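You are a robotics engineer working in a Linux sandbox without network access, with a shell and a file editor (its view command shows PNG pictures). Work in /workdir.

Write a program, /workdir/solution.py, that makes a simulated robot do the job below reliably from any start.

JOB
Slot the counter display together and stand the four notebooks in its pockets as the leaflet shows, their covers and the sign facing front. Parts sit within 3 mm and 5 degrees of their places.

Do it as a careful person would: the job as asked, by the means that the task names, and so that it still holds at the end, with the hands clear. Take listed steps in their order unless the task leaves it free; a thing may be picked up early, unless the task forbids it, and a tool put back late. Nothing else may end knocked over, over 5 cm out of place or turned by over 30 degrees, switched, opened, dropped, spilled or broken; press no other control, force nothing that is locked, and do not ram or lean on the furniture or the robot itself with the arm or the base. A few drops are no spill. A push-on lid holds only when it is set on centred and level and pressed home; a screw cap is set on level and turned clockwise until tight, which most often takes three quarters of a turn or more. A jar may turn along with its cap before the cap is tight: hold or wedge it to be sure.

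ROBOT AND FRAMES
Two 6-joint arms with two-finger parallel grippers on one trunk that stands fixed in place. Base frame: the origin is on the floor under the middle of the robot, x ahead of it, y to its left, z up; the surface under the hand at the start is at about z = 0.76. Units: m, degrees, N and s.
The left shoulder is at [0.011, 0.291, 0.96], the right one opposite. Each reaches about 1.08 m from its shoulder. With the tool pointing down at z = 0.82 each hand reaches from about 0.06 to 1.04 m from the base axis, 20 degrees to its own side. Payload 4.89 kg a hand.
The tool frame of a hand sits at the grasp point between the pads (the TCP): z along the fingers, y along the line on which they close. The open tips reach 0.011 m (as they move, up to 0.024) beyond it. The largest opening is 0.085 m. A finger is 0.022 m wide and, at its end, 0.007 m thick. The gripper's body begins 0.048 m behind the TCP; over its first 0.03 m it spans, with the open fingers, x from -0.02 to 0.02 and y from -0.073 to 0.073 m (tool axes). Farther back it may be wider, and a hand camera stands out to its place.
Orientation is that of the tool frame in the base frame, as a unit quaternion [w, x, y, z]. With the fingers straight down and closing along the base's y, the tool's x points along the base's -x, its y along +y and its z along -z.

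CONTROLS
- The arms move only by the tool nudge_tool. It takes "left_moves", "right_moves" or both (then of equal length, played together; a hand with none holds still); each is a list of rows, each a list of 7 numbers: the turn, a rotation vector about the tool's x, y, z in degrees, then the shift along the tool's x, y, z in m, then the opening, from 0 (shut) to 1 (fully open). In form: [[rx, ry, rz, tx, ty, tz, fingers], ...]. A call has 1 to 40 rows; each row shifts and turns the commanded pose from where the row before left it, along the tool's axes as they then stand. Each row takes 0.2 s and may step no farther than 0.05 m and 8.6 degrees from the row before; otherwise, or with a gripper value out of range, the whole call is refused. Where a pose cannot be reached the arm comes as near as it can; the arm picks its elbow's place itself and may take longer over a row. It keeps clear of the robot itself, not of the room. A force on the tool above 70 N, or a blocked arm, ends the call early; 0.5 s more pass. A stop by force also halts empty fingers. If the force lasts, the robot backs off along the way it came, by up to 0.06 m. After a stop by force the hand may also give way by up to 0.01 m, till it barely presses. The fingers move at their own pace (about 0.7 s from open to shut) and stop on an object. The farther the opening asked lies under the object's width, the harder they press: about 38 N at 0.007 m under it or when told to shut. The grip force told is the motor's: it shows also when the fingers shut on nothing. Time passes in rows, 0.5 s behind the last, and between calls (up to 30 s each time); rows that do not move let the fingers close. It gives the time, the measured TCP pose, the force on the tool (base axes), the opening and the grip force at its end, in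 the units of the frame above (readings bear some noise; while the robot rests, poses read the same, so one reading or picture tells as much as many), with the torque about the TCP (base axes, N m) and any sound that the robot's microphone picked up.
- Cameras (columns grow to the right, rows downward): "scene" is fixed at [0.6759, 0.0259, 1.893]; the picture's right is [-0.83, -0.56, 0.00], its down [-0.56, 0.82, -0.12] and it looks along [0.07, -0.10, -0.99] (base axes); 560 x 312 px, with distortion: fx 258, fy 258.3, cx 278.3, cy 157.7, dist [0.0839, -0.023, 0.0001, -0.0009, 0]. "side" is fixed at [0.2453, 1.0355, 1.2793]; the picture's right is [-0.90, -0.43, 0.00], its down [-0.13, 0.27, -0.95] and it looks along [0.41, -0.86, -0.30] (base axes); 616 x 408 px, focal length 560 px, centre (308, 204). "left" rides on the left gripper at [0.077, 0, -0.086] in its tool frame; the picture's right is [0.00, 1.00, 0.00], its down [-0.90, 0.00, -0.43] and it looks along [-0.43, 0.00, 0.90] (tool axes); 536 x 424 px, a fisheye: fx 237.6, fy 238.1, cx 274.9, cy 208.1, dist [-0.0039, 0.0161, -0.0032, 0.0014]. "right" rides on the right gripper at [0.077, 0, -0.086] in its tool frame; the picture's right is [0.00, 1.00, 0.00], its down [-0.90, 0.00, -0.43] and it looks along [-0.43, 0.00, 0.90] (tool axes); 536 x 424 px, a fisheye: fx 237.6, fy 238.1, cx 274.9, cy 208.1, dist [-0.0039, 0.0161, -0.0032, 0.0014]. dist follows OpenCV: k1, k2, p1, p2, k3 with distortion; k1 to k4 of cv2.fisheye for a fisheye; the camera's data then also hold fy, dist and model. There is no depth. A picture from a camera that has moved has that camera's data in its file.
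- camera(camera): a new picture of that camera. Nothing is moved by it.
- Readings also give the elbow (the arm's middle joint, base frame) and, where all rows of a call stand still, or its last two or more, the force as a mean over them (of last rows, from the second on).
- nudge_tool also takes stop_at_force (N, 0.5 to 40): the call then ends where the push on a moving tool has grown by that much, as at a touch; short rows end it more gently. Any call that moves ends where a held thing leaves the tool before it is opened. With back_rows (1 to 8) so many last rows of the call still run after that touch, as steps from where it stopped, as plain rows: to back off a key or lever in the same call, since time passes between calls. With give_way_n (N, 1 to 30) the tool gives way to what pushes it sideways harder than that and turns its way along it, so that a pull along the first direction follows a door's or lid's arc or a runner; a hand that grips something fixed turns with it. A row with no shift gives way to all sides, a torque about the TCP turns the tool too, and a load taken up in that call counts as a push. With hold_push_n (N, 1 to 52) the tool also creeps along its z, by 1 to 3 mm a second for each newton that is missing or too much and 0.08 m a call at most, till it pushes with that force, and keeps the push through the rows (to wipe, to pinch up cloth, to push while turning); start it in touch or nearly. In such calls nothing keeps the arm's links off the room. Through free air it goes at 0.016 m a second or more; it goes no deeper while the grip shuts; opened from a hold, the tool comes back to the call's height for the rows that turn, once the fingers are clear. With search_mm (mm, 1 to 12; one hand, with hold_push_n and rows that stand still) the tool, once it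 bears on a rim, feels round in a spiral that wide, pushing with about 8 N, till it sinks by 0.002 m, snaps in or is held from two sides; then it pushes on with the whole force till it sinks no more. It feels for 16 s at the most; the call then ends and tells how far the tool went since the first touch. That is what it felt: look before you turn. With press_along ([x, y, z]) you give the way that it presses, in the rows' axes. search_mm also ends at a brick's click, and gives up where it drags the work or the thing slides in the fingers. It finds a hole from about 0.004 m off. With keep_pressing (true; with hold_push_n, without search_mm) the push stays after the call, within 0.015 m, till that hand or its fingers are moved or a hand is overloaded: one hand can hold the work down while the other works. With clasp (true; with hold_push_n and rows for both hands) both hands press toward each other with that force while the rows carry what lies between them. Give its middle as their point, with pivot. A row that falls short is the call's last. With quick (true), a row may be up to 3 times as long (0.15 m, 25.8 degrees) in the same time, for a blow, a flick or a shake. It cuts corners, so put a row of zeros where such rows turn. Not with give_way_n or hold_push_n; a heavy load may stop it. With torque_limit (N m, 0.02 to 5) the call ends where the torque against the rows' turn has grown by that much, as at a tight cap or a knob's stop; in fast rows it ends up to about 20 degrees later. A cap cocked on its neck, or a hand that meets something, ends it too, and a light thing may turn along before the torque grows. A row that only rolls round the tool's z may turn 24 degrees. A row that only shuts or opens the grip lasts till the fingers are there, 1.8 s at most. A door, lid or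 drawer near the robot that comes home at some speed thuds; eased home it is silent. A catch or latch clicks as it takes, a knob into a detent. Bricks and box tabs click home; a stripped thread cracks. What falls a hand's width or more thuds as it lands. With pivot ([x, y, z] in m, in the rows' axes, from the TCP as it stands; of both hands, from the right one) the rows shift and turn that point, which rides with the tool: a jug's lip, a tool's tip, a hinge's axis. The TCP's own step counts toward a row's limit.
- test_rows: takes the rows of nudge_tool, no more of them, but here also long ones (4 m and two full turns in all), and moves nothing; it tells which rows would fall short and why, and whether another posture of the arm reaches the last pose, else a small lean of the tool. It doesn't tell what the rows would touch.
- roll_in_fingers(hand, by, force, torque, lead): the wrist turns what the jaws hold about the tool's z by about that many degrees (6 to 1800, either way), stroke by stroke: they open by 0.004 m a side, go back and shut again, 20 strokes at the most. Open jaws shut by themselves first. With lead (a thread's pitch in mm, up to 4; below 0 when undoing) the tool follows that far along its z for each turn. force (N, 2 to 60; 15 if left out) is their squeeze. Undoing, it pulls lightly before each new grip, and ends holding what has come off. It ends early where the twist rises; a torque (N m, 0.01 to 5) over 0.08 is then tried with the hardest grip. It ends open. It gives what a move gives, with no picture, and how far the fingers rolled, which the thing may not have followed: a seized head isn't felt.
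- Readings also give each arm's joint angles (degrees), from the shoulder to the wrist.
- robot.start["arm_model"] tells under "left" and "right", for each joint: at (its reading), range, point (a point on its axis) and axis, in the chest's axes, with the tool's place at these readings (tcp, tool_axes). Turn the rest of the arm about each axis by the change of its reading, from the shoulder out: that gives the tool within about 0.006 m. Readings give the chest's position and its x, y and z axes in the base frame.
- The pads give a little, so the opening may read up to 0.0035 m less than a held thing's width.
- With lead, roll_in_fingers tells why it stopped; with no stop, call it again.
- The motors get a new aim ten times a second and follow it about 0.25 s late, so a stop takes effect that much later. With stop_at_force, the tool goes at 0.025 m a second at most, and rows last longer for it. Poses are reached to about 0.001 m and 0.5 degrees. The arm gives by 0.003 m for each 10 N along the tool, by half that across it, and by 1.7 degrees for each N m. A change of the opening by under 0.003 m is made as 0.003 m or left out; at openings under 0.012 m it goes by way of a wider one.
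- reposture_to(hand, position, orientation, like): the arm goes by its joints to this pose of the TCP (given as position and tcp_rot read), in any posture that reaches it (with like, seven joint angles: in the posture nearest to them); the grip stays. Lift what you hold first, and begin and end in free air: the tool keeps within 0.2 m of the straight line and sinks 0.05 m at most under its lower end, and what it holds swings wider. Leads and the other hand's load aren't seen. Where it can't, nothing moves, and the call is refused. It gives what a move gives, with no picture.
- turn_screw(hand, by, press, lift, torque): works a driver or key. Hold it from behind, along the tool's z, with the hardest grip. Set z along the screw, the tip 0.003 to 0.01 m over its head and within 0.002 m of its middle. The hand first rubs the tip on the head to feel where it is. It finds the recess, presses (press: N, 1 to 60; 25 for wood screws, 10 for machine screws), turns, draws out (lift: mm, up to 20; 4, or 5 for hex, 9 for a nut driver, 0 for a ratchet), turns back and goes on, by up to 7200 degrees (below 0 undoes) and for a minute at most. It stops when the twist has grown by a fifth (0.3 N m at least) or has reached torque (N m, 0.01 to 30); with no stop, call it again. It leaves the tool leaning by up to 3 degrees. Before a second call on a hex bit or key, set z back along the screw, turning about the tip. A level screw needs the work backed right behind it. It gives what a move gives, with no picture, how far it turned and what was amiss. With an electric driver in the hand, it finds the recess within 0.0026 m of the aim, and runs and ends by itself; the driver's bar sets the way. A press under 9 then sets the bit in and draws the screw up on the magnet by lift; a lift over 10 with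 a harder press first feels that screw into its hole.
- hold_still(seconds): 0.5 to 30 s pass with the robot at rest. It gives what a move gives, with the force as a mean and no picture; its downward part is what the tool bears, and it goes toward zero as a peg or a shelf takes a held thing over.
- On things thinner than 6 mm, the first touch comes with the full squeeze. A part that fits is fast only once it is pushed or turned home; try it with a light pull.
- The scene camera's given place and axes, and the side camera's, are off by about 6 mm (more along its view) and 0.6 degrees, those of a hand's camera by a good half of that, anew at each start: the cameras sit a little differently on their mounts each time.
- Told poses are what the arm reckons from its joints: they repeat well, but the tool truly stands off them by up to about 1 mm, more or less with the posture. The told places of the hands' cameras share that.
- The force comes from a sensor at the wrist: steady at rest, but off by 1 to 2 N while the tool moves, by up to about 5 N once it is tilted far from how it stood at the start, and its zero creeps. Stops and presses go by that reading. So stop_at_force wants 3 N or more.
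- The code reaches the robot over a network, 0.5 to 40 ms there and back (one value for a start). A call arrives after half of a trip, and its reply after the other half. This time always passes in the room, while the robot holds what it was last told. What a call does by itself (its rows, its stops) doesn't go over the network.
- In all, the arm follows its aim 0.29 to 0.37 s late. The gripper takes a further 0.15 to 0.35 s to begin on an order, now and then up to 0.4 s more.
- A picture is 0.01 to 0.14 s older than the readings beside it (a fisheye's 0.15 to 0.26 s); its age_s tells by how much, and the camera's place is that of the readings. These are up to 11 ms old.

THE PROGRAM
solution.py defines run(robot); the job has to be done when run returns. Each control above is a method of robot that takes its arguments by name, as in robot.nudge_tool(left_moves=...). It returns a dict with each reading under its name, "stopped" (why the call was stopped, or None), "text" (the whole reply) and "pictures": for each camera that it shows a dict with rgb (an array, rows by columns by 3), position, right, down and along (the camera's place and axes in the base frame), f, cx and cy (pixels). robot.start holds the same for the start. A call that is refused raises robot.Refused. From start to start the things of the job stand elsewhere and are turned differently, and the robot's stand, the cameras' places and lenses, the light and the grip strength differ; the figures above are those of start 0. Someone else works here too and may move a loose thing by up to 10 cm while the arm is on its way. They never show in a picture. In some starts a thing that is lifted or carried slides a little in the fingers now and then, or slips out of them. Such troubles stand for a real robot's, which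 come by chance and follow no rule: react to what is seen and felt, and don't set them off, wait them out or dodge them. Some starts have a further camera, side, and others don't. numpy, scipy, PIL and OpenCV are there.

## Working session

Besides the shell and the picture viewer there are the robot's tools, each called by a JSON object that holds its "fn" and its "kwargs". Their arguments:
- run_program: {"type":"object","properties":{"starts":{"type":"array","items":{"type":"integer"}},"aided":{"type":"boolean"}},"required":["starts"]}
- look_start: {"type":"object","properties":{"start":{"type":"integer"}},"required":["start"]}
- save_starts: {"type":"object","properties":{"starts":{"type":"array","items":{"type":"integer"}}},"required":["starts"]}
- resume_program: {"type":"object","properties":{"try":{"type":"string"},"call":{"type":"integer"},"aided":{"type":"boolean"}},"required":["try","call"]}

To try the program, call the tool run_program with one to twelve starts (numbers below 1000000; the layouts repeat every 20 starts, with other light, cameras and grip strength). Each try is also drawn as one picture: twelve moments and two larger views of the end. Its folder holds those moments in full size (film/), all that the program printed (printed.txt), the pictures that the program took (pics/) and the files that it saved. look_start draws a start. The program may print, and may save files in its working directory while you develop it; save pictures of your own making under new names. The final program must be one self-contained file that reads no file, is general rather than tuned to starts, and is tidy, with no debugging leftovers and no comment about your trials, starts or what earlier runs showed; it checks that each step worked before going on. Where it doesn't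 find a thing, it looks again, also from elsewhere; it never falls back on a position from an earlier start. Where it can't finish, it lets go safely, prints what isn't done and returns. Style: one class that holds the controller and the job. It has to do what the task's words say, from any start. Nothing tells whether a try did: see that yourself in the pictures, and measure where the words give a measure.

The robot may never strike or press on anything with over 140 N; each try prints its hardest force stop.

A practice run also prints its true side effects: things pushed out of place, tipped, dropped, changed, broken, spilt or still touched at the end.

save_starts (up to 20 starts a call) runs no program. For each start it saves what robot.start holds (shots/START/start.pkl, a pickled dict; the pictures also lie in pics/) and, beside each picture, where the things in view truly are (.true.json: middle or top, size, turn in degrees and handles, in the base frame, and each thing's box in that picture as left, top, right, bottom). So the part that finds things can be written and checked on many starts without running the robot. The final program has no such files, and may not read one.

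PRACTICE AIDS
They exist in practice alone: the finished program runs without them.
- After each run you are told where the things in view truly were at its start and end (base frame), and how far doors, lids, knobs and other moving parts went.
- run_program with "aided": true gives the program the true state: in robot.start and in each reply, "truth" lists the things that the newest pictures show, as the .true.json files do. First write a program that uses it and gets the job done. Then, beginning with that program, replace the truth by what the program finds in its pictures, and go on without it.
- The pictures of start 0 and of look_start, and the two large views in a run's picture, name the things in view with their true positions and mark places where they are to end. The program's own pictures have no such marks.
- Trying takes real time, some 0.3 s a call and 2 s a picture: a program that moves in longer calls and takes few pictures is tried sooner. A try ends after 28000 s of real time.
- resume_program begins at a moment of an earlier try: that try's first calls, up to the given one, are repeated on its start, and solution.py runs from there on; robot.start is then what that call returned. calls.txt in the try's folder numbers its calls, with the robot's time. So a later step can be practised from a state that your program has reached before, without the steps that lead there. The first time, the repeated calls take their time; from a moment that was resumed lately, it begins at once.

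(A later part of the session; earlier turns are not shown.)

```bash
cd /workdir && cat src/d_ctl.py
```

```text
# ---------------------------------------------------------------- the controller and the job

CAMERA_AIM = unit(np.array([-0.3, 0.0, 0.95]))
LEAST_ROOM = 8.4 * MM
POOR_MATCH = 0.3
FAIR_MATCH = 0.45
GOOD_MATCH = 0.55
DETOUR_COST = 0.6
HAND_OVER_COST = 5
ATTEMPTS = 6
SAG = 0.025
LIFT = 0.11
TIPPED = 78
HEAVIEST_PART = 2.8
IN_PLANE = np.array([1, 0, 1, 0, 1, 0])
AIM_GAINS = np.repeat((0.6, 0.3), 3)
PARKED = {hand: shift(0.45, 0.36 * SIDE[hand], 1.12) @ DOWN for hand in HANDS}
STEEP_LOOKS = (("right", 0, 15), ("right", 80, -15), ("left", -80, -15), ("left", 0, -25))
LOW_LOOKS = (("right", 45, -35), ("right", 120, -35), ("left", -120, -35), ("left", -45, -35))
NoWay = LookupError


class DisplayBuilder:
    """Drives both arms and builds the display. A step that fails raises RuntimeError."""

    def __init__(self, robot):
        self.robot = robot
        self.reading = robot.start
        self.troubles = (RuntimeError, NoWay, robot.Refused)
        chest = frame(robot.start["chest position"], np.array(robot.start["chest axes"]).T)
        self.arms = {hand: arm_geometry(robot.start["arm_model"][hand], chest) for hand in HANDS}
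        self.aim = {hand: self.tool(hand) for hand in HANDS}
        self.opening = {hand: FULL_GAP for hand in HANDS}
        self.held = {hand: None for hand in HANDS}
        self.mounts = {hand: Record(pose=np.eye(4), on=None) for hand in HANDS}
        self.cameras = {hand: inverse(self.tool(hand)) @ camera_pose(robot.start["pictures"][hand])
                        for hand in HANDS}
        self.poor_views, self.drags = [], []
        self.chance = np.random.default_rng(0)
        self.table = TABLE
        self.bodies = []
        self.build_kit()

    def build_kit(self):
        """The base, the racks, and the parts with their seats in the racks and in the display.

        A seat has the part's pose in it, the height at which the part enters it, the play that
        the part has there, and whether its mouth has to be felt for. A snug seat also has the
        part's corners to press on: one for any hand, or one for the left and one for the right."""
        def body(name, shape, **more):
            return Record(name=name, shape=shape, on=None, pose=np.eye(4), support=0.0, **more)

        def seat(on, pose, mouth, play, narrow=False, corners=()):
            return Record(on=on, pose=pose, mouth=mouth * MM, hover=(mouth + 20) * MM + SAG, play=play,
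                          narrow=narrow,
                          corners=[Record(place=shift(x * MM, 0, z * MM), outward=way) for x, z, way in corners])

        def rack(name, heading, half_width, half_length, height, rows, half_gap):
            made = body(name, rack_shape(half_width, half_length, height, rows, half_gap), heading=heading)
            made.seats = [seat(made, shift(0, y * MM, RACK_FLOOR * MM), height - RACK_FLOOR,
                               spread((1.5, 0.3, 0.2), (1.2, 0.1, 0.2)), narrow=True) for y in rows]
            return made

        def part(name, shape, start, home):
            made = body(name, shape, seat=start, home=home, faces=face_grasps(shape), edges=edge_grasps(shape),
                        middle=frame((shape.low + shape.high) / 2), thickness=2 * shape.high[1],
                        colour=shape.colours[-1], done=False)
            made.on, made.pose = start.on, start.pose
            return made

        self.base = base = body("base", base_shape(), heading=0)
        self.leaflet = body("leaflet", leaflet_shape(), heading=0)
        self.racks = [rack("panel rack", -90, 85, 99, 30, (-75, -25, 25, 75), 2.5),
                      rack("notebook rack", -90, 50, 99, 43, (-75, -25, 25, 75), 4),
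                      rack("cheek rack", 0, 33, 64, 26, (-40, 0, 40), 2.5)]
        panel_seats, notebook_seats, cheek_seats = (made.seats for made in self.racks)
        cheek, across, close = cheek_shape(), turn("z", -90), spread(0.3, (0.7, 0.2, 0.2))
        cheeks = [part(name + " cheek", cheek, start,
                       seat(base, shift(0, y * MM, (BASE_TOP - TAB) * MM), TAB, close, narrow=True,
                            corners=[(14.4, 96, -1)]))
                  for name, start, y in zip(("left", "middle", "right"), cheek_seats[::-1], CHEEK_PLACES)]
        panels = [part(name, panel_shape(name), start,
                       seat(base, shift(CHEEK_SLOTS[name][0] * MM, 0, BASE_TOP * MM) @ across, mouth, close,
                            corners=[(112 * way, PANEL_HEIGHTS[name], way) for way in (-1, 1)]))
                  for name, start, mouth in zip(PANEL_HEIGHTS, panel_seats, (47, 59, 71, 80))]
        notebooks = {colour: part(colour + " notebook", notebook_shape(colour), start,
                                  seat(base, frame(np.array(POCKETS[colour]) * MM) @ across, mouth,
                                       spread((1.5, 1.5, 0.3), (2, 0.3, 1))))
                     for colour, start, mouth in zip(("green", "purple", "red", "orange"), notebook_seats,
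                                                     (80, 75, 80, 75))}
        self.panels, self.notebooks = panels[:3], [notebooks[colour] for colour in POCKETS]
        self.parts = cheeks + self.panels + self.notebooks + panels[3:]

    # ------------------------------------------------------------ readings

    def tool(self, hand):
        axes = Rotation.from_quat(np.roll(self.reading[hand + "_tcp_rot"], -1)).as_matrix()
        return frame(self.reading[hand + "_position"], axes)

    def joints(self, hand):
        return np.array(self.reading[hand + "_joint angles"])[self.arms[hand].used] * DEG

    def gap(self, hand):
        return float(np.clip(self.reading[hand + "_finger_gap"], 0, FULL_GAP))

    def force(self, hand):
        return np.array(self.reading[hand + "_ft_force"])

    def besides(self, part):
        return [body for body in self.bodies if body is not part]

    def missing(self):
        """The parts that have left the fingers and have not been found again."""
        return [part for part in self.parts if all(part is not body for body in self.bodies)]

    def holding(self):
        return next((hand for hand in HANDS if self.held[hand]), None)

    def robot_balls(self, hand, tool=None, gap=None):
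        """Balls of an arm and its hand, as they stand or with the tool at another pose."""
        arm = self.arms[hand]
        joints = self.joints(hand)[None] if tool is None else solve_joints(arm, tool[None])[0]
        tool = self.tool(hand) if tool is None else tool
        balls = gripper_balls(round(self.gap(hand), 3) if gap is None else gap)
        return np.concatenate([placed(tool, balls), forward(arm, joints)[1][0]])

    def in_the_way(self, hand, tool, gap):
        """The balls of the robot that may hide things from a hand's camera."""
        own = gripper_balls(round(gap, 3))
        own = placed(tool, own[own[:, 0] < 0.05])
        return np.concatenate([own + (0, 0, 0, MM), self.robot_balls(OTHER[hand]) + (0, 0, 0, 2 * MM)])

    def look(self, hand):
        picture = self.robot.camera(camera=hand)["pictures"][hand]
        return make_view(picture, self.mounts[hand], self.in_the_way(hand, self.tool(hand), self.gap(hand)))

    def imagine(self, hand, tool):
        """The view, without a picture, that an open hand would have from a pose."""
        return Record(lens=self.robot.start["pictures"][hand], told=tool @ self.cameras[hand],
                      mount=self.mounts[hand], slack=np.eye(4), balls=self.in_the_way(hand, tool, FULL_GAP))

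    # ------------------------------------------------------------ motion

    def rows(self, hand, poses):
        """Rows that take a hand through poses. Shifts count in tenths of a mm; the rest is carried on."""
        rows, reached, opening = [], self.aim[hand], min(1.0, self.opening[hand] / FULL_GAP)
        for pose in poses:
            step = to_step(inverse(reached) @ pose)
            step[:3] = step[:3].round(4)
            reached = reached @ to_pose(step)
            rows.append([float(value) for value in (*step[3:] / DEG, *step[:3], opening)])
        return rows

    def follow(self, hand, goal, at_rest):
        """Keep track of the robot's commanded pose, from which rows count, and of the held part."""
        stopped, tool = self.reading["stopped"], self.tool(hand)
        if stopped and "row's line" in stopped:
            way = unit(goal[:3, 3] - self.aim[hand][:3, 3])
            goal = frame(goal[:3, 3] + way * (way @ (tool - goal)[:3, 3]), goal[:3, :3])
        elif stopped:
            goal = tool
        elif at_rest:
            error = to_step(inverse(goal) @ tool)
            goal = goal @ to_pose(error * np.where(np.abs(error) > spread(2, 0.8), 1, AIM_GAINS))
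        self.aim[hand] = goal
        if self.held[hand]:
            self.held[hand].part.pose = tool @ self.held[hand].pose

    def send(self, paths, **options):
        """Move each hand through its poses, one row each; give the reason if the robot stopped early."""
        count = max(map(len, paths.values()))
        for first in range(0, count, 40):
            pieces = {hand: poses[first:first + 40] for hand, poses in paths.items()}
            moves = {hand + "_moves": self.rows(hand, poses) for hand, poses in pieces.items()}
            self.reading = self.robot.nudge_tool(**moves, **options)
            for hand, poses in pieces.items():
                self.follow(hand, poses[-1], first + 40 >= count)
            if self.reading["stopped"]:
                break
        return self.reading["stopped"]

    def lines(self, goals, step=0.02, rest=2, **options):
        """Move each hand straight to its goal."""
        distance, angle = np.max([apart(self.aim[hand], goal) for hand, goal in goals.items()], 0)
        count = int(np.ceil(max(distance / step, angle / 5, 1e-6)))
        shares = np.minimum(1, np.arange(1, count + rest + 1) / count)
        return self.send({hand: [between(self.aim[hand], goal, share) for share in shares]
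                          for hand, goal in goals.items()}, **options)

    def line(self, hand, goal, step=0.02, rest=2, **options):
        return self.lines({hand: goal}, step, rest, **options)

    def set_fingers(self, hand, opening):
        if abs(opening - self.opening[hand]) > MM:
            self.opening[hand] = opening
            self.send({hand: [self.aim[hand]] * 3})

    def clearances(self, hand, joints, gap, other, ignore=None):
        """For each set of joint angles, the distances from an arm to each body, the table, and the
        other arm's balls. A load counts too, with room to sag, unless it is the body to ignore.
        A missing part is given a wide berth, as it may still stand where it came down."""
        tools, links = forward(self.arms[hand], joints)
        balls, hold = [placed(tools, gripper_balls(gap)), links], self.held[hand]
        if hold and hold.part is not ignore:
            load, ignore = placed(tools @ hold.pose, plate_balls(hold.part.shape, 2 * MM)), hold.part
            balls += [load, load[:, ::2] - (0, 0, SAG, 0)]
        balls = np.concatenate(balls, 1)
        return np.stack([body_clearance(balls, body) for body in self.besides(ignore)]
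                        + [body_clearance(balls, part, 0.1) - 0.04 for part in self.missing()]
                        + [(balls[..., 2] - balls[..., 3]).min(1) - self.table, ball_clearance(balls, other) / 2], 1)

    def route(self, hand, goal, gap):
        """Joint angles of the corners of a free way from where the hand is to the goal.

        The way keeps a margin from everything, which may shrink toward an end that is tight."""
        arm, other = self.arms[hand], self.robot_balls(OTHER[hand])
        poses = np.array([self.aim[hand], goal])
        ends = solve_joints(arm, poses)[0]
        at_ends = self.clearances(hand, ends, gap, other)
        at_ends -= 0.2 * np.abs(at_ends) + MM

        def free(joints):
            away = cdist(forward(arm, joints)[0][:, :3, 3], poses[:, :3, 3])
            needed = np.minimum(0.02, (at_ends + 0.08 * away[..., None]).min(1))
            return np.all(self.clearances(hand, joints, gap, other) >= needed, 1)

        def free_between(first, last):
            line = np.linspace(first, last, 2 + int(np.linalg.norm((first - last) * LEVERS) / 0.008))
            return free(line[len(line) // 8::4]).all() and free(line).all()

        def samples(count=60, chance=self.chance):
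            for size in (0.5, 0.8, 1, 0.3) * 4:
                share = np.clip(chance.uniform(-0.5, 1.5, (count, 1)), 0, 1)
                tools = forward(arm, ends[0] + share * (ends[1] - ends[0]))[0]
                ways = chance.normal((-0.04, 0, 0.1), (0.1, 0.14, 0.07), (count, 3))
                tools[:, :3, 3] += size * ways * (chance.random((count, 3)) < (0.5, 0.5, 0.9))
                turns = size * chance.normal(0, 0.3, (count, 3)) * (chance.random((count, 1)) < 0.3)
                joints, ease = solve_joints(arm, tools @ to_pose(np.c_[0 * turns, turns]))
                yield from joints[(ease > 8) & free(joints)]

        way = list(ends) if free_between(*ends) else find_way(*ends, samples(), free_between)
        if way is None:
            raise NoWay(f"the {hand} hand finds no free way")
        return way

    def travel(self, hand, goal, opening=None, **options):
        """Move round obstacles to a pose, slowing at the corners.

        The fingers open on the way, but they close only at its end."""
        opening = self.opening[hand] if opening is None else opening
        pace = 0.025 if self.held[hand] else 0.036
        if self.missing():
            options["stop_at_force"] = 12
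        for _ in range(3):
            distance, angle = apart(self.aim[hand], goal)
            if distance < 0.5 * MM and angle < 0.2:
                break
            corners = self.route(hand, goal, round(max(self.gap(hand), opening), 3))
            poses = []
            for first, last in zip(corners, corners[1:]):
                fine = forward(self.arms[hand], np.linspace(first, last, 9))[0]
                distance, angle = np.max(list(map(apart, fine[:-1], fine[1:])), 0) * 8
                count = int(max(distance / pace, angle / 6)) + 4
                speeds = np.minimum(3, np.minimum(np.arange(count) + 0.5, count - 0.5 - np.arange(count)))
                shares = np.cumsum(speeds)[:, None] / speeds.sum()
                poses += list(forward(self.arms[hand], first + shares * (last - first))[0])
            self.opening[hand] = max(opening, self.opening[hand])
            stopped = self.send({hand: poses + [goal] * 3}, **options)
            self.check_hold(hand)
            if stopped:
                raise RuntimeError(f"the {hand} hand was stopped on its way: {stopped}")
        if apart(self.aim[hand], goal)[0] > 5 * MM:
            raise NoWay(f"the {hand} hand does not reach its goal")
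        self.set_fingers(hand, opening)

    def park(self, hand):
        """Take a hand aside; if it is boxed in, the other one makes room first."""
< truncated lines 280-366 >
...lf.bodies)
                steps = lattice(around(0.048, 0.008), around(0.048, 0.008), [0], [0], [0], [0])
                trials.append((search(views, body, self.bodies, steps, coarse=True), body.pose))
        results = []
        for _, pose in sorted(trials, key=lambda trial: -trial[0])[:5]:
            relocate(body, pose, self.bodies)
            self.shuffle(views, body, 0.012, 9, coarse=True)
            results.append((self.shuffle(views, body, 0.004, 3), body.pose))
        score, pose = max(results, key=lambda result: result[0])
        relocate(body, pose, self.bodies)
        return score

    def shuffle(self, views, body, reach, angle, coarse=False):
        """Search about the present place of a thing that stands on the table."""
        steps = lattice(around(reach, reach / 3), around(reach, reach / 3), [0], [0], [0],
                        around(angle, angle / 3) * DEG)
        return search(views, body, self.bodies, steps, coarse=coarse)

    def freedoms(self, body):
        """How far a thing on the table, and each part in it, may be from where it is expected."""
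        heading = np.arctan2(body.pose[1, 0], body.pose[0, 0]) / DEG
        level = shift(*body.pose[:2, 3], self.table) @ turn("z", heading)
        return ([(body, spread((5, 5, 1), (0.15, 0.15, 3)), level)]
                + [(part, part.seat.play, part.seat.pose) for part in family(body, self.bodies)[1:]])

    def match(self, views, members):
        return agreement(views, members, self.bodies, STILL).mean()

    def fit(self, views, holder, free, reaches):
        """Fit a holder and its parts to the edges; a part that does not fit may be leaning."""
        members = family(holder, self.bodies)
        refine(views, members, self.bodies, free, reaches)
        doubtful = [part for part in members[1:] if part.support < 0.5 and part.shape.high[2] > 0.1]
        for part in doubtful:
            part.pose = holder.pose @ part.seat.pose
            search(views, part, self.bodies, leans(3 * part.seat.play[3] / DEG), shift(z=0.01))
        if doubtful:
            refine(views, members, self.bodies, free, reaches)

    def locate(self, views, body):
        """Bring the place of the base or a rack up to date; tell whether the views show it."""
        members = family(body, self.bodies)
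        before = [member.pose for member in members]
        for effort in range(3):
            if effort == 1:
                self.shuffle(views, body, 0.012, 6, coarse=True)
            elif effort == 2:
                self.find(views, body, near=body.pose[:3, 3])
            self.shuffle(views, body, 0.003, 0.9)
            self.fit(views, body, self.freedoms(body), (3, 2, 1.5, 1.5))
            if self.match(views, members) > GOOD_MATCH:
                return True
            for member, pose in zip(members, before):
                member.pose = pose
        return False

    def survey(self):
        """Find the base and the racks from above, from further places if need be."""
        for hand in HANDS:
            start = self.aim[hand]
            self.line(hand, frame(np.r_[start[:2, 3], max(1.15, start[2, 3])], start[:3, :3]), 0.03, 0)
        missing = [self.base] + self.racks
        for x, y, lean in ((0.58, 0.24, -10), (0.65, 0.4, 0), (0.5, 0.15, -20)):
            for hand in HANDS:
                self.line(hand, shift(x, y * SIDE[hand], 1.15) @ turn("y", lean) @ DOWN, 0.03, 4)
            views = [self.look(hand) for hand in HANDS]
            for body in list(missing):
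                members = family(body, self.parts)
                self.bodies += members
                if self.find(views, body) > FAIR_MATCH:
                    missing = [other for other in missing if other is not body]
                else:
                    del self.bodies[-len(members):]
            if not missing:
                return views
        raise RuntimeError("not found: " + ", ".join(body.name for body in missing))

    def calibrate(self, hand):
        """Work out how the camera sits on the hand from several views of the base."""
        base, mount, views = self.base, self.mounts[hand], []
        side = SIDE[hand]
        for yaw, lean, tilt in ((0, 0, 0), (0, -35, 0), (-70 * side, -10, 0), (-20 * side, 0, -30 * side),
                                (0, 10, 20 * side), (60 * side, 0, 0)):
            wish = turn("z", yaw) @ turn("y", lean) @ turn("x", tilt) @ DOWN
            views.append(self.look_at(hand, carry(base.pose, (0, 0, BASE_TOP * MM)), wish, 0.22))
        self.shuffle(views, base, 0.009, 2, coarse=True)
        level = frame(np.r_[base.pose[:2, 3], TABLE], base.pose[:3, :3])
        free = [(mount, spread(4, 0.4), np.eye(4)), (base, spread((10, 10, 2), (0.1, 0.1, 2)), level)]
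        refine(views, [base], self.bodies, free, (8, 6, 4, 3))
        free += [(view, spread(0.3, 0.05), np.eye(4)) for view in views]
        refine(views, [base], self.bodies, free, (2, 1.5, 1.5))
        if base.support < 0.5:
            mount.pose = np.eye(4)
            self.find(views[-1:], base, near=base.pose[:3, 3])
            raise RuntimeError(f"the {hand} camera does not see the base clearly")
        self.table = base.pose[2, 3]
        self.park(hand)
        return views

    def fit_stray(self, views, part, play, reaches=(3, 2, 1.5, 1.5), scales=()):
        """Fit a part that is in no seat to the edges, after searches at the scales; give its match."""
        for scale in scales:
            search(views, part, self.bodies, jitter(self.chance, scale * play, 300), part.middle, scale > 0.3)
        refine(views, [part], self.bodies, [(part, play, part.pose)], reaches)
        return self.match(views, [part])

    def least_room(self, part):
        """The least distance from a part to the table and the other things."""
        balls = placed(part.pose, plate_balls(part.shape, 0))
        return min([balls[:, 2].min() - self.table] + [body_clearance(balls, body) for body in self.besides(part)])

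    def likelihood(self, views, part):
        """How well a fallen part matches the views, covers what has its colour, and rests on something."""
        others, skin = self.besides(part), part.shape.skin[::1 + len(part.shape.skin) // 200, 0]
        afloat = np.clip(abs(self.least_room(part)) - 3 * MM, 0, 0.02)
        return (self.match(views, [part]) - 15 * afloat - 120 * crossing(part, others)
                + 0.3 * evidence(views, part, others, carry(part.pose, skin)).mean())

    def shows(self, views, part):
        return agreement(views, [part], self.bodies, STILL).min() > FAIR_MATCH and part.support > FAIR_MATCH

    def rockings(self, views, part, pose, axis):
        """The poses that match best when a plate is rocked about one of its axes and moved across it."""
        steps, results = np.zeros((221, 6)), []
        steps[:, [1, 2 if axis == "x" else 0]] = lattice(around(0.032, 0.004), around(0.024, 0.004))
        for angle in around(72, 6):
            part.pose = pose @ part.middle @ turn(axis, angle) @ inverse(part.middle)
            results.append((search(views, part, self.bodies, steps, part.middle, coarse=True), part.pose))
        return [pose for _, pose in sorted(results, key=lambda result: -result[0])[:3]]

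    def spot_under(self, part):
        return np.r_[(part.pose @ part.middle)[:2, 3], self.table]

    def hunt(self, views, part, spot):
        """Search near a spot for a fallen part, which may lie in any way.

        Tells whether it shows, and gives the spot where it is or is likeliest to be."""
        before, results, self.bodies = part.pose, [], self.besides(part)
        candidates = [*likely_poses(views, part, self.bodies, spot), *outlined_poses(views, part, spot)]
        self.bodies.append(part)

        def consider(pose, play, scales, favour=0.0):
            part.pose = pose
            self.fit_stray(views, part, play, scales=scales)
            score = self.likelihood(views, part) + 0.25 * self.shows(views, part) + favour
            results.append(Record(score=score, pose=part.pose, play=play))
            results.sort(key=lambda result: -result.score)

        for pose, play in candidates:
            consider(pose, play, (1, 0.7, 0.5, 0.3), 0.03 * (play is FLAT_PLAY))
        fall = carry(before, part.shape.skin[:, 0])[:, 2].min() - self.table
        consider(shift(z=-fall) @ before, FREE_PLAY, (3, 2, 1, 0.5, 0.3))
        for seat in (part.seat, part.home):
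            consider(seat.on.pose @ seat.pose, FREE_PLAY, (0.5, 0.3))
            part.pose = seat.on.pose @ seat.pose @ shift(z=0.04)
            search(views, part, self.bodies, slides(55, 40, 5, 32, 4), part.middle, coarse=True)
            slid = part.pose
            consider(slid, FREE_PLAY, (0.5, 0.3))
            consider(slid, np.where(IN_PLANE, FREE_PLAY, seat.play), (0.5, 0.3), 0.05)
            consider(seat.on.pose @ seat.pose, 2 * seat.play, (), 0.07)
        leaders = [next(result.pose for result in results if result.play is play) for play in (FREE_PLAY, FLAT_PLAY)]
        for leader, axis in product(leaders, "xz") if results[0].score < 1.25 else ():
            for pose in self.rockings(views, part, leader, axis):
                consider(pose, FREE_PLAY, (0.5, 0.3))
        best, flipped, outline = results[0], [], part.shape.edges[:, 0]
        centre = frame((outline.min(0) + outline.max(0)) / 2)
        for flip in (np.eye(4), turn("x", 180), turn("y", 180), turn("z", 180)):
            part.pose = best.pose @ centre @ flip @ inverse(centre)
            score = self.fit_stray(views, part, best.play, (4, 3, 2, 1.5)) + print_match(views, part, self.bodies)
            flipped.append((score - apart(before, part.pose)[1] / 3000, part.pose))
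        part.pose, part.play = max(flipped, key=lambda result: result[0])[1], best.play
        self.fit_stray(views, part, part.play, (1.5,))
        likelihood, lead = self.likelihood(views, part), self.spot_under(part)
        if self.shows(views, part) and likelihood > 0.25:
            return True, lead
        part.pose, self.bodies = before, self.besides(part)
        return False, lead if likelihood > 0.45 else spot

    def sight(self, views, part):
        """Bring the place of a part that is in no seat up to date; tell whether the views show it."""
        before, play = part.pose, np.maximum(part.play, spread(1, 0.3))
        for scales in ((), (1, 0.7, 0.5, 0.3), (3, 2, 1.5, 1, 0.7, 0.5, 0.3)):
            match = self.fit_stray(views, part, play, (4, 3, 2, 1.5), scales)
            sunk = self.table - carry(part.pose, part.shape.skin[:, 0])[:, 2].min()
            if match > GOOD_MATCH and part.support > 0.5 and sunk < 3.5 * MM:
                return True
            part.pose = before
        return False

    # ------------------------------------------------------------ choosing a grasp

    def stand_off(self, part, grasp):
        """The tool pose, in the part's frame, from which the open fingers slide onto it."""
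        skin = carry(inverse(grasp), part.shape.skin[:, 0])
        depth = 0.024 - skin[np.abs(skin[:, 0]) < 0.016, 2].min(initial=0.024)
        return grasp @ shift(z=-depth - 0.012)

    def sweep(self, part, pose, grasp, rise):
        """Tool poses on the way onto a part at a pose, and up with it."""
        tool, stand_off = pose @ grasp, pose @ self.stand_off(part, grasp)
        return np.array([between(tool, stand_off, share) for share in (0, 0.25, 0.5, 1)]
                        + [shift(z=rise * share) @ tool for share in (0.3, 0.6, 1)])

    def choose_grasp(self, part, grasps, places, hands=HANDS, beside=NOWHERE, fits=None):
        """The hand and the grasp that serve best at all places, each a pose of the part and a rise.

        beside has balls, in the part's frame, that the hand has to keep off; fits is a further test."""
        poses, gap = grasps.poses, grasps.opening
        stations = [station for pose, rise in places for station in (pose, shift(z=rise) @ pose)]
        from_above = np.all([(pose @ poses)[:, 2, 2] < 0.05 for pose, _ in places], 0)
        costs = []
        for hand in hands if len(poses) else ():
            solved = [solve_joints(self.arms[hand], station @ poses) for station in stations]
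            ease = np.min([ease for _, ease in solved], 0)
            roll = np.max([np.abs(joints[:, 5]) for joints, _ in solved], 0)
            cost = grasps.costs + np.maximum(0, 35 - ease) / 25 + 0.03 * roll ** 2
            cost += 0.2 * (SIDE[hand] * (stations[0][1, 3] - stations[-1][1, 3]) < 0)
            costs += list(np.where((ease > 10) & from_above, cost, np.inf))
        order = np.argsort(costs)[:np.isfinite(costs).sum()]
        best = Record(cost=np.inf, hand=None)
        for first in range(0, len(order), 100):
            batch = order[first:first + 100]
            if costs[batch[0]] > best.cost:
                break
            local = placed(poses[batch % len(poses)], gripper_balls(gap))
            room = np.full(len(batch), 8 * MM)
            for pose, _ in places:
                balls = np.concatenate([carry(pose, local[..., :3]), local[..., 3:]], -1)
                room = np.minimum(room, (balls[..., 2] - balls[..., 3]).min(1) - self.table)
                for body in self.besides(part):
                    if np.linalg.norm(body.pose[:2, 3] - pose[:2, 3]) < 0.45:
                        room = np.minimum(room, body_clearance(balls, body, 8 * MM))
            free = room > 3 * MM
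            if free.any():
                room[free] = np.minimum(room[free], ball_clearance(local[free], beside, 0.016) / 2)
            for index, least in zip(batch, room):
                if least > 3 * MM and costs[index] + 60 * (8 * MM - least) < best.cost:
                    hand, grasp = hands[index // len(poses)], poses[index % len(poses)]
                    tools = np.concatenate([self.sweep(part, pose, grasp, rise) for pose, rise in places])
                    joints, ease = solve_joints(self.arms[hand], tools)
                    least = min(least, self.clearances(hand, joints, gap, NOWHERE, part).min())
                    cost = costs[index] + 60 * (8 * MM - least)
                    if least > 3 * MM and ease.min() > 10 and cost < best.cost and (not fits or fits(hand, grasp)):
                        best = Record(cost=cost, hand=hand, grasp=grasp, kind=grasps, final=False)
        return best

    def plan_grasp(self, part, seat, pose=None, **limits):
        """The hand and the grasp that serve best where the part is and, if any does, in the seat too."""
        start = (part.pose if pose is None else pose, part.seat.hover if part.on else LIFT)
        plan = self.choose_grasp(part, part.faces, [start, (seat.on.pose @ seat.pose, seat.hover)], **limits)
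        if plan.hand:
            plan.final = True
        else:
            plan = self.choose_grasp(part, part.faces, [start], **limits)
            plan.cost += HAND_OVER_COST
        return plan
```

View /workdir/runs/090_start216/pics/000_scene.png

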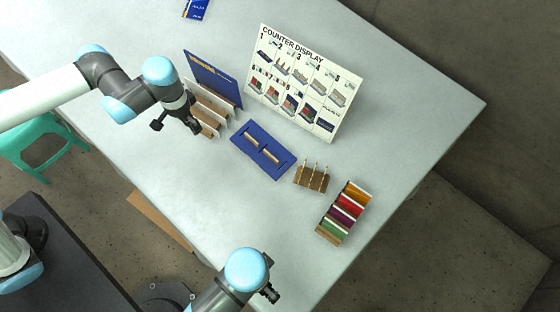

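```bash
cd /workdir && sed -n 275,372p src/d_ctl.py
```

```text
            raise NoWay(f"the {hand} hand does not reach its goal")
        self.set_fingers(hand, opening)

    def park(self, hand):
        """Take a hand aside; if it is boxed in, the other one makes room first."""
        try:
            self.travel(hand, PARKED[hand])
        except NoWay:
            self.travel(OTHER[hand], PARKED[OTHER[hand]])
            self.travel(hand, PARKED[hand])

    def bears_on(self, hand, width):
        """Whether the shut fingers stand as far apart as a thing of that width keeps them."""
        return abs(self.gap(hand) - width) < (2.5 if width < 0.01 else 4.5) * MM

    def check_hold(self, hand):
        hold = self.held[hand]
        if hold and self.gap(hand) < hold.width and not self.bears_on(hand, hold.width):
            self.held[hand] = None
            self.bodies = self.besides(hold.part)
            raise RuntimeError(f"the {hold.part.name} left the fingers")

    # ------------------------------------------------------------ looking

    def viewpoints(self, hand, target, cost, others):
        """Free tool poses whose camera looks at the target, the cheapest first.

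        cost is given the tool poses, the directions from the target to the camera, and the
        camera's distances. Places near a view that has just proved poor come late."""
        yaw, lean, side, distance = lattice(around(120, 15), np.arange(-60, 31, 10), around(45, 15),
                                            (0.19, 0.23, 0.28, 0.34)).T
        axes = Rotation.from_euler("ZYX", np.c_[yaw, lean, side], degrees=True).as_matrix()
        tools = np.tile(np.eye(4), (len(axes), 1, 1))
        tools[:, :3, :3] = axes @ DOWN[:3, :3]
        outward = -tools[:, :3, :3] @ CAMERA_AIM
        eyes = target + outward * distance[:, None]
        tools[:, :3, 3] = eyes - tools[:, :3, :3] @ self.cameras[hand][:3, 3]
        joints, ease = solve_joints(self.arms[hand], tools)
        costs = (cost(tools, outward, distance) + np.maximum(0, 30 - ease) / 60
                 + np.maximum(0, 65 * DEG - joints[:, 3]))
        for view in self.poor_views:
            costs += np.linalg.norm(eyes - view.told[:3, 3], axis=1) < 0.08
        for index in np.argsort(costs):
            if ease[index] > 15 and self.clearances(hand, joints[index][None], FULL_GAP, others).min() > 0.025:
                yield tools[index]

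    def go_to_first(self, hand, poses):
        """Go, with open fingers, to the first of the poses that the hand finds a way to."""
        for pose in islice(poses, 6):
            try:
                return self.travel(hand, pose, FULL_GAP)
            except NoWay:
                continue
            except RuntimeError:
                self.poor_views.append(self.imagine(hand, pose))
                raise
        raise NoWay(f"the {hand} hand finds no place to look from")

    def look_at(self, hand, target, wish, distance):
        """Take a picture of a point, with the tool turned about as wished."""
        def cost(tools, _, distances):
            return turned(tools, wish) + 4 * np.abs(distances - distance)

        self.go_to_first(hand, self.viewpoints(hand, target, cost, self.robot_balls(OTHER[hand])))
        return self.look(hand)

    def find(self, views, body, near=None):
        """Search the table for the base or a rack with its parts; give how well it matches."""
        members = family(body, self.bodies)
        others = [other for other in self.bodies if all(other is not member for member in members)]
        spots = lattice(np.arange(0.45, 1.11, 0.015), np.arange(-0.7, 0.71, 0.015))
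        if near is not None:
            spots = spots[np.linalg.norm(spots - near[:2], axis=1) < 0.2]
        for other in others:
            probes = np.insert(spots, 2, TABLE + 4 * MM, 1)
            local = carry(inverse(other.pose), probes)
            spots = spots[np.min([solid_distance(block, local) for block in other.shape.solids], 0) > 0.015]
        points = np.concatenate([carry(inverse(body.pose) @ m.pose, m.shape.skin[:, 0]) for m in members])
        colours = np.concatenate([m.shape.colours for m in members])
        pick = np.nonzero(~np.isin(colours, ("white", "any")) & (points[:, 2] > 10 * MM))[0]
        pick = np.random.default_rng(0).permutation(pick)[:120]
        poses = np.tile(turn("z", body.heading), (len(spots), 1, 1))
        poses[:, :3, 3] = np.insert(spots, 2, TABLE, 1)
        rough = sum(look_up(view, view.tints, [view.names.index(c) for c in colours[pick]],
                            points[pick], poses).mean(1) for view in views)
        trials = []
        count, yaws = (10, around(28, 4)) if body is self.leaflet else (3, around(60, 12))
        for _ in range(count):
            centre = spots[rough.argmax()]
            rough = np.where(np.linalg.norm(spots - centre, axis=1) < 0.08, -1, rough)
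            for yaw in yaws:
                relocate(body, shift(*centre, self.table) @ turn("z", body.heading + yaw), self.bodies)
                steps = lattice(around(0.048, 0.008), around(0.048, 0.008), [0], [0], [0], [0])
                trials.append((search(views, body, self.bodies, steps, coarse=True), body.pose))
        results = []
        for _, pose in sorted(trials, key=lambda trial: -trial[0])[:5]:
            relocate(body, pose, self.bodies)
            self.shuffle(views, body, 0.012, 9, coarse=True)
```

```bash
cd /workdir && sed -n 1,330p src/e_job.py
```

```text
    def plan_detour(self, part):
        """A move within the part's rack that makes the part easier to take, if one is worth it."""
        best = Record(cost=self.plan_grasp(part, part.home).cost - DETOUR_COST, mover=None)
        if best.cost < 0 or part.on is self.base:
            return best
        neighbours = family(part.on, self.bodies)[1:]
        free = [seat for seat in part.on.seats if all(other.seat is not seat for other in neighbours)]
        for mover in neighbours if free else ():
            cost = self.plan_grasp(mover, free[0]).cost
            before = mover.seat, mover.pose
            mover.seat, mover.pose = free[0], part.on.pose @ free[0].pose
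            cost += self.plan_grasp(part, part.home).cost
            mover.seat, mover.pose = before
            if cost < best.cost:
                best = Record(cost=cost, mover=mover, seat=free[0])
        return best

    # ------------------------------------------------------------ taking a part

    def post_watch(self, hand, seat):
        """Bring the other hand to where it sees the held part's face as the part enters the seat.

        A tall part is watched from further off and more squarely."""
        hold, goal, watcher = self.held[hand], seat.on.pose @ seat.pose, OTHER[hand]
        tools = self.sweep(hold.part, goal, inverse(hold.pose), seat.hover)[[0, 3, 6]]
        others = np.concatenate([self.robot_balls(hand, tool) for tool in tools])
        extra = max(0.0, 1.5 * hold.part.shape.high[2] - 0.23)

        def cost(tools, outward, distances):
            return (2 * np.abs(outward[:, 2] - 0.55 + 2 * extra) + 4 * np.abs(distances - 0.23 - extra)
                    + 3 * np.maximum(0, 0.7 - np.abs(outward @ goal[:3, 1])) + 0.3 * turned(tools, DOWN))

        target = goal[:3, 3] + UP * (seat.mouth + 0.01 + extra)
        tools = list(islice(self.viewpoints(watcher, target, cost, others), 60))
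        costs = [vagueness(self.imagine(watcher, tool), hold.part, self.bodies) * (1 + rank / 120)
                 for rank, tool in enumerate(tools)]
        self.go_to_first(watcher, (tools[index] for index in np.argsort(costs)))

    def approach(self, part, seat):
        """Bring a hand before the part, following the part if it has been moved; give the plan."""
        for _ in range(5):
            plan = self.plan_grasp(part, seat)
            if not plan.hand:
                raise RuntimeError(f"no hand can take the {part.name}")
            hand, planned = plan.hand, part.pose
            tool = planned @ plan.grasp
            self.park(OTHER[hand])
            view = self.look_at(hand, tool[:3, 3] - 0.03 * UP, tool, 0.28)
            if not self.locate([view], part.on):
                self.seek(hand, part.on)
            if apart(planned, part.pose)[0] > 0.012:
                continue
            planned, above = part.pose, self.aim[hand]
            self.come_before(part, plan)
            if self.locate([self.look(hand)], part.on) and apart(planned, part.pose)[0] < 5 * MM:
                return plan
            self.travel(hand, above, stop_at_force=12)
        raise RuntimeError(f"the {part.name} is not where the hand can take it")

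    def come_before(self, part, plan):
        self.set_fingers(plan.hand, plan.kind.opening)
        self.travel(plan.hand, part.pose @ self.stand_off(part, plan.grasp), stop_at_force=12)

    def seek(self, hand, body):
        """Look for the base or a rack from higher up and from other sides."""
        for yaw, lean in ((0, 0), (-40 * SIDE[hand], -20), (30 * SIDE[hand], -30)):
            view = self.look_at(hand, body.pose[:3, 3], turn("z", yaw) @ turn("y", lean) @ DOWN, 0.34)
            if self.locate([view], body):
                return
        raise RuntimeError(f"the {body.name} is not to be found")

    def grip(self, part, plan):
        """Slide the open fingers onto the part before them and shut them."""
        hand, kind = plan.hand, plan.kind
        stand_off, tool = part.pose @ self.stand_off(part, plan.grasp), part.pose @ plan.grasp
        self.line(hand, stand_off, 0.006)
        part.on, unloaded = None, self.force(hand)
        stopped = self.line(hand, tool, 0.005, stop_at_force=6)
        arrived = apart(self.tool(hand), tool)[0] < 7 * MM
        if arrived:
            if kind.sink and not stopped:
                self.line(hand, tool @ shift(z=kind.sink), MM, stop_at_force=3)
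            self.set_fingers(hand, max(0.0, kind.width - 0.012))
        if not (arrived and self.bears_on(hand, kind.width)):
            self.set_fingers(hand, kind.opening)
            self.line(hand, stand_off, 0.01)
            raise RuntimeError(f"the fingers missed the {part.name}")
        grasp = inverse(part.pose) @ self.tool(hand) if kind.sink or stopped else plan.grasp
        self.held[hand] = Record(part=part, grasp=grasp, pose=inverse(grasp), width=kind.width,
                                 final=plan.final, unloaded=unloaded)

    def lift(self, hand, rise, **options):
        self.line(hand, shift(z=rise) @ self.aim[hand], 0.004, **options)
        self.check_hold(hand)

    def pick(self, part, seat):
        """Take a part from its seat and lift it clear."""
        plan = self.approach(part, seat)
        self.grip(part, plan)
        self.lift(plan.hand, part.seat.hover)

    # ------------------------------------------------------------ setting a part

    def fit_hold(self, views, hand, holder, stages):
        """Fit the held part to the views of its own and of the watching hand; tell whether they show it.

        The part can only have slid in its own plane; across it the fit takes up the cameras' errors."""
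        hold, watching = self.held[hand], views[1]
        part = hold.part
        start = self.tool(hand) @ inverse(hold.grasp) @ to_pose(to_step(hold.grasp @ hold.pose) * IN_PLANE)
        pivot, results = frame(inverse(hold.pose)[:3, 3]), []
        for searches in stages:
            part.pose = start
            for steps in searches:
                search(views, part, self.bodies, steps, pivot, coarse=True)
            free = self.freedoms(holder) + [(part, spread((5, 0.5, 5), (0.3, 4, 0.3)), part.pose),
                                            (watching, spread(1.5, 0.3), np.eye(4))]
            refine(views, family(holder, self.bodies) + [part], self.bodies, free, (4, 3, 2, 1.5, 1.5))
            colours, edges = agreement([watching], [part], self.bodies, STILL)[:, 0]
            if part.support > 0.52 - 0.02 * len(self.poor_views) and edges > 0.33:
                results.append((part.support + colours + edges - 0.02 * len(searches), part.pose))
            if results and searches:
                break
        if results:
            hold.pose = inverse(self.tool(hand)) @ max(results, key=lambda result: result[0])[1]
        part.pose = self.tool(hand) @ hold.pose
        return bool(results)

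    def measure_hold(self, hand, seat):
        """Measure, with both cameras, how the held part stands to what it is to be set in."""
        part, holder = self.held[hand].part, seat.on
        views = self.look(hand), self.look(OTHER[hand])
        self.check_hold(hand)
        if self.match(views, family(holder, self.bodies)) < FAIR_MATCH and not self.locate(views, holder):
            self.seek(OTHER[hand], holder)
            raise RuntimeError(f"the {holder.name} is not where it was")
        if not self.fit_hold(views, hand, holder, SLIDES):
            self.poor_views.append(views[1])
            raise RuntimeError(f"the {part.name} does not show in the fingers")

    def check_grasp(self, hand, seat):
        """A part that has turned in the fingers may have to be taken anew."""
        hold = self.held[hand]
        if apart(hold.grasp, inverse(hold.pose))[1] > 6:
            way = self.sweep(hold.part, seat.on.pose @ seat.pose, inverse(hold.pose), seat.hover)
            if self.strain(hand, way, hold.part, round(hold.width + LEAST_ROOM, 3)) == np.inf:
                hold.final = False
                raise RuntimeError(f"the {hold.part.name} has turned in the fingers")

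    def offset(self, part, seat, height=0.0):
        """How far the ends of the part's foot are from their places: along, across and in height."""
        foot = np.outer((-1, 1), (part.shape.high[0], 0, 0))
        goal = seat.on.pose @ seat.pose @ shift(z=height)
        return np.abs(carry(inverse(goal) @ part.pose, foot) - foot).max(0)

    def height(self, part, seat):
        return (inverse(seat.on.pose @ seat.pose) @ part.pose)[2, 3]

    def over(self, hand, seat, height, aside=(0, 0)):
        """The tool pose that has the held part at a height over its seat."""
        return seat.on.pose @ seat.pose @ shift(*aside, height) @ inverse(self.held[hand].pose)

    def align(self, hand, seat):
        """Bring the held part just over the mouth of its seat."""
        part, height = self.held[hand].part, seat.mouth + 3 * MM
        for _ in range(6):
            self.measure_hold(hand, seat)
            self.check_grasp(hand, seat)
            off = self.offset(part, seat, height)
            if np.all(off < (1.5 * MM, 1.0 * MM, 2.5 * MM)):
                return
            if np.hypot(*off[:2]) > 8 * MM:
                self.travel(hand, self.over(hand, seat, seat.hover))
            else:
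                self.line(hand, self.over(hand, seat, height), 0.005, stop_at_force=6)
        if np.any(off > 3 * MM):
            raise RuntimeError(f"the {part.name} does not come over its place")

    def lower(self, hand, seat, level, force):
        """Let the held part down to a level in its seat, or till it bears that force."""
        part, start = self.held[hand].part, self.aim[hand]
        height = self.height(part, seat)
        levels = [height]
        while levels[-1] > level or len(levels) < 2:
            careful = levels[-1] > seat.mouth - 4 * MM or levels[-1] < 3 * MM
            levels.append(levels[-1] - (1 if careful else 2.5) * MM)
        self.send({hand: [shift(z=step - height) @ start for step in levels[1:]]}, stop_at_force=force)
        self.check_hold(hand)

    def enter(self, hand, seat):
        """Bring the held part's foot into the mouth of its seat, feeling for it if need be."""
        part, self.held[hand].unloaded = self.held[hand].part, self.force(hand)
        self.lower(hand, seat, seat.mouth - 8 * MM, 4)
        if seat.narrow and self.height(part, seat) > seat.mouth - 2.5 * MM:
            down = [float(value) for value in -self.aim[hand][2, :3]]
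            self.send({hand: [self.aim[hand]] * 2}, hold_push_n=10, search_mm=2.5, press_along=down)
            self.check_hold(hand)
        return self.height(part, seat) < seat.mouth - 2.5 * MM

    def spare_push(self, hand):
        """How much harder a hand may push its part down without letting it slide in the fingers."""
        borne = (self.force(hand) - self.held[hand].unloaded)[2]
        return float(np.clip(0.65 * self.reading[hand + "_grasp_force"] - borne, 3, 13))

    def sway_down(self, hand, seat):
        """Sway the held panel lengthwise as its slots come onto the cheeks, to catch one that leans."""
        part = self.held[hand].part
        rise = (CHEEK_SLOTS[part.name][1] + 1.5) * MM - self.height(part, seat)
        start, along = shift(z=rise) @ self.aim[hand], part.pose[:3, 0]
        if rise < 5 * MM and not self.line(hand, start, 0.0025, 0, stop_at_force=self.spare_push(hand)):
            way = [frame(MM * (2.2 * np.sin(row * np.pi / 4) * along - 0.2 * row * UP)) @ start
                   for row in range(1, 25)]
            self.send({hand: way}, stop_at_force=self.spare_push(hand))

    def set_right(self, hand, seat):
        """Bring the held part, which is part way in its seat, back into line; tell whether it was out of it."""
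        part = self.held[hand].part
        height = self.height(part, seat)
        distance, angle = apart(seat.on.pose @ seat.pose @ shift(z=height), part.pose)
        askew = distance > 1.8 * MM or angle > 2
        if askew:
            self.line(hand, self.over(hand, seat, height + MM), MM, stop_at_force=13)
        return askew

    def push_in(self, hand, seat):
        """Push the held part into a snug seat; tell whether it would stand there by itself.

        A part that gives way in the fingers is set right and pushed again."""
        hold = self.held[hand]
        for _ in range(3):
            if hold.part.name in ("low panel", "medium panel"):
                self.sway_down(hand, seat)
            deeper = (hold.grasp - inverse(hold.pose))[2, 3]
            self.lower(hand, seat, max(-2 * MM, deeper - 4 * MM), self.spare_push(hand))
            views = self.look(hand), self.look(OTHER[hand])
            if not (self.fit_hold(views, hand, seat.on, PUSHED_BACK) and self.set_right(hand, seat)):
                break
        return self.height(hold.part, seat) < seat.mouth - 8 * MM

    def get_past(self, hand, seat):
        """Step round the top of a wall that the held part has landed on."""
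        part = self.held[hand].part
        landed = self.height(part, seat)
        for aside in np.array([(2.5, 0), (-2.5, 0), (0, 1.5), (0, -1.5)]) * MM:
            self.line(hand, self.over(hand, seat, landed + 7 * MM, aside), 0.003, stop_at_force=6)
            self.lower(hand, seat, landed - 11 * MM, 4)
            if self.height(part, seat) < landed - 8 * MM:
                return True
        return False

    def let_down(self, hand, seat):
        """Let the held part down onto the floor of a loose seat, in its middle."""
        part = self.held[hand].part
        for _ in range(3):
            self.lower(hand, seat, -8 * MM, 4)
            height = self.height(part, seat)
            if height < 6 * MM:
                if not seat.narrow and self.offset(part, seat)[:2].max() > 1.3 * MM:
                    self.line(hand, self.over(hand, seat, height + 0.3 * MM), MM, stop_at_force=4)
                return True
            if seat.narrow or not self.get_past(hand, seat):
                break
        return False

    def raise_to(self, hand, seat, height):
        """Lift the held part straight up over its seat; tell whether something holds it back."""
        rise = max(0.0, height - self.height(self.held[hand].part, seat))
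        return self.line(hand, shift(z=rise) @ self.aim[hand], 0.003, stop_at_force=4)

    def insert(self, hand, seat):
        """Bring the held part into a seat; where that fails, lift it clear again."""
        part, sink = self.held[hand].part, self.push_in if seat.corners else self.let_down
        self.travel(hand, self.over(hand, seat, seat.hover))
        self.post_watch(hand, seat)
        try:
            for _ in range(3):
                self.align(hand, seat)
                if self.enter(hand, seat) and sink(hand, seat):
                    return
                if self.raise_to(hand, seat, seat.mouth + 6 * MM) and seat.corners:
                    return
            raise RuntimeError(f"the {part.name} does not go into the {seat.on.name}")
        except self.troubles:
            if self.held[hand]:
                self.raise_to(hand, seat, seat.hover)
            raise

    def let_go(self, hand):
        hold = self.held[hand]
        self.held[hand] = None
        self.set_fingers(hand, min(FULL_GAP, hold.width + LEAST_ROOM))
        away = self.aim[hand] @ hold.pose @ self.stand_off(hold.part, inverse(hold.pose))
        if all(self.line(hand, away @ shift(z=-0.01), 0.005, 3, stop_at_force=force) for force in (4, 4, 8)):
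            raise RuntimeError(f"the fingers do not come off the {hold.part.name}")

    def release(self, hand, seat):
        part = self.held[hand].part
        part.on, part.seat = seat.on, seat
        self.let_go(hand)

    def shut_empty(self, hand):
        """Shut the fingers to push with them; from anything still between them they draw back first."""
        for _ in range(3):
            self.set_fingers(hand, 0.0)
            if self.gap(hand) < 2 * MM:
                return
            self.set_fingers(hand, min(FULL_GAP, self.gap(hand) + LEAST_ROOM))
            self.line(hand, self.aim[hand] @ shift(z=-0.025), 0.005, stop_at_force=6)
        raise RuntimeError(f"the {hand} fingers do not shut")

    def pressing_way(self, hand, part, corner, rise):
        """Free tool poses that bring the shut finger tips before, over and onto a part's corner.

        The hand leans only in the part's plane, so that it does not push the part over;
        an upright hand bears on the top edge beside the corner."""
        place = part.seat.on.pose @ part.seat.pose @ corner.place
        upright = frame(axes=inverse(part.seat.pose)[:3, :3])
        options = lattice((0, 12, 20, 28, 34, 40), (0, -3, -5), around(90, 30))
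        tools = np.array([place @ shift(y=across * MM) @ turn("y", lean * corner.outward)
                          @ shift(x=(0.04 * lean if lean else -20) * corner.outward * MM) @ upright
                          @ turn("z", -yaw * SIDE[hand]) @ DOWN @ shift(z=-finger_tip(0))
                          for lean, across, yaw in options])
        ways = np.array([shift(z=rise) @ tools @ shift(z=-0.03), shift(z=rise) @ tools, tools])
        joints, ease = solve_joints(self.arms[hand], np.concatenate(ways))
        room = self.clearances(hand, joints, 0.0, self.robot_balls(OTHER[hand]), part).min(1)
        room = np.where(ease > 15, room, 0).reshape(3, -1).min(0)
        if room.max() < 3 * MM:
            raise NoWay(f"the {hand} hand cannot press on the {part.name}")
        costs = np.abs(options - (12, 0, 10)) @ (1, 1, 0.1) + 8 * np.maximum(0, 7 - room / MM)
```

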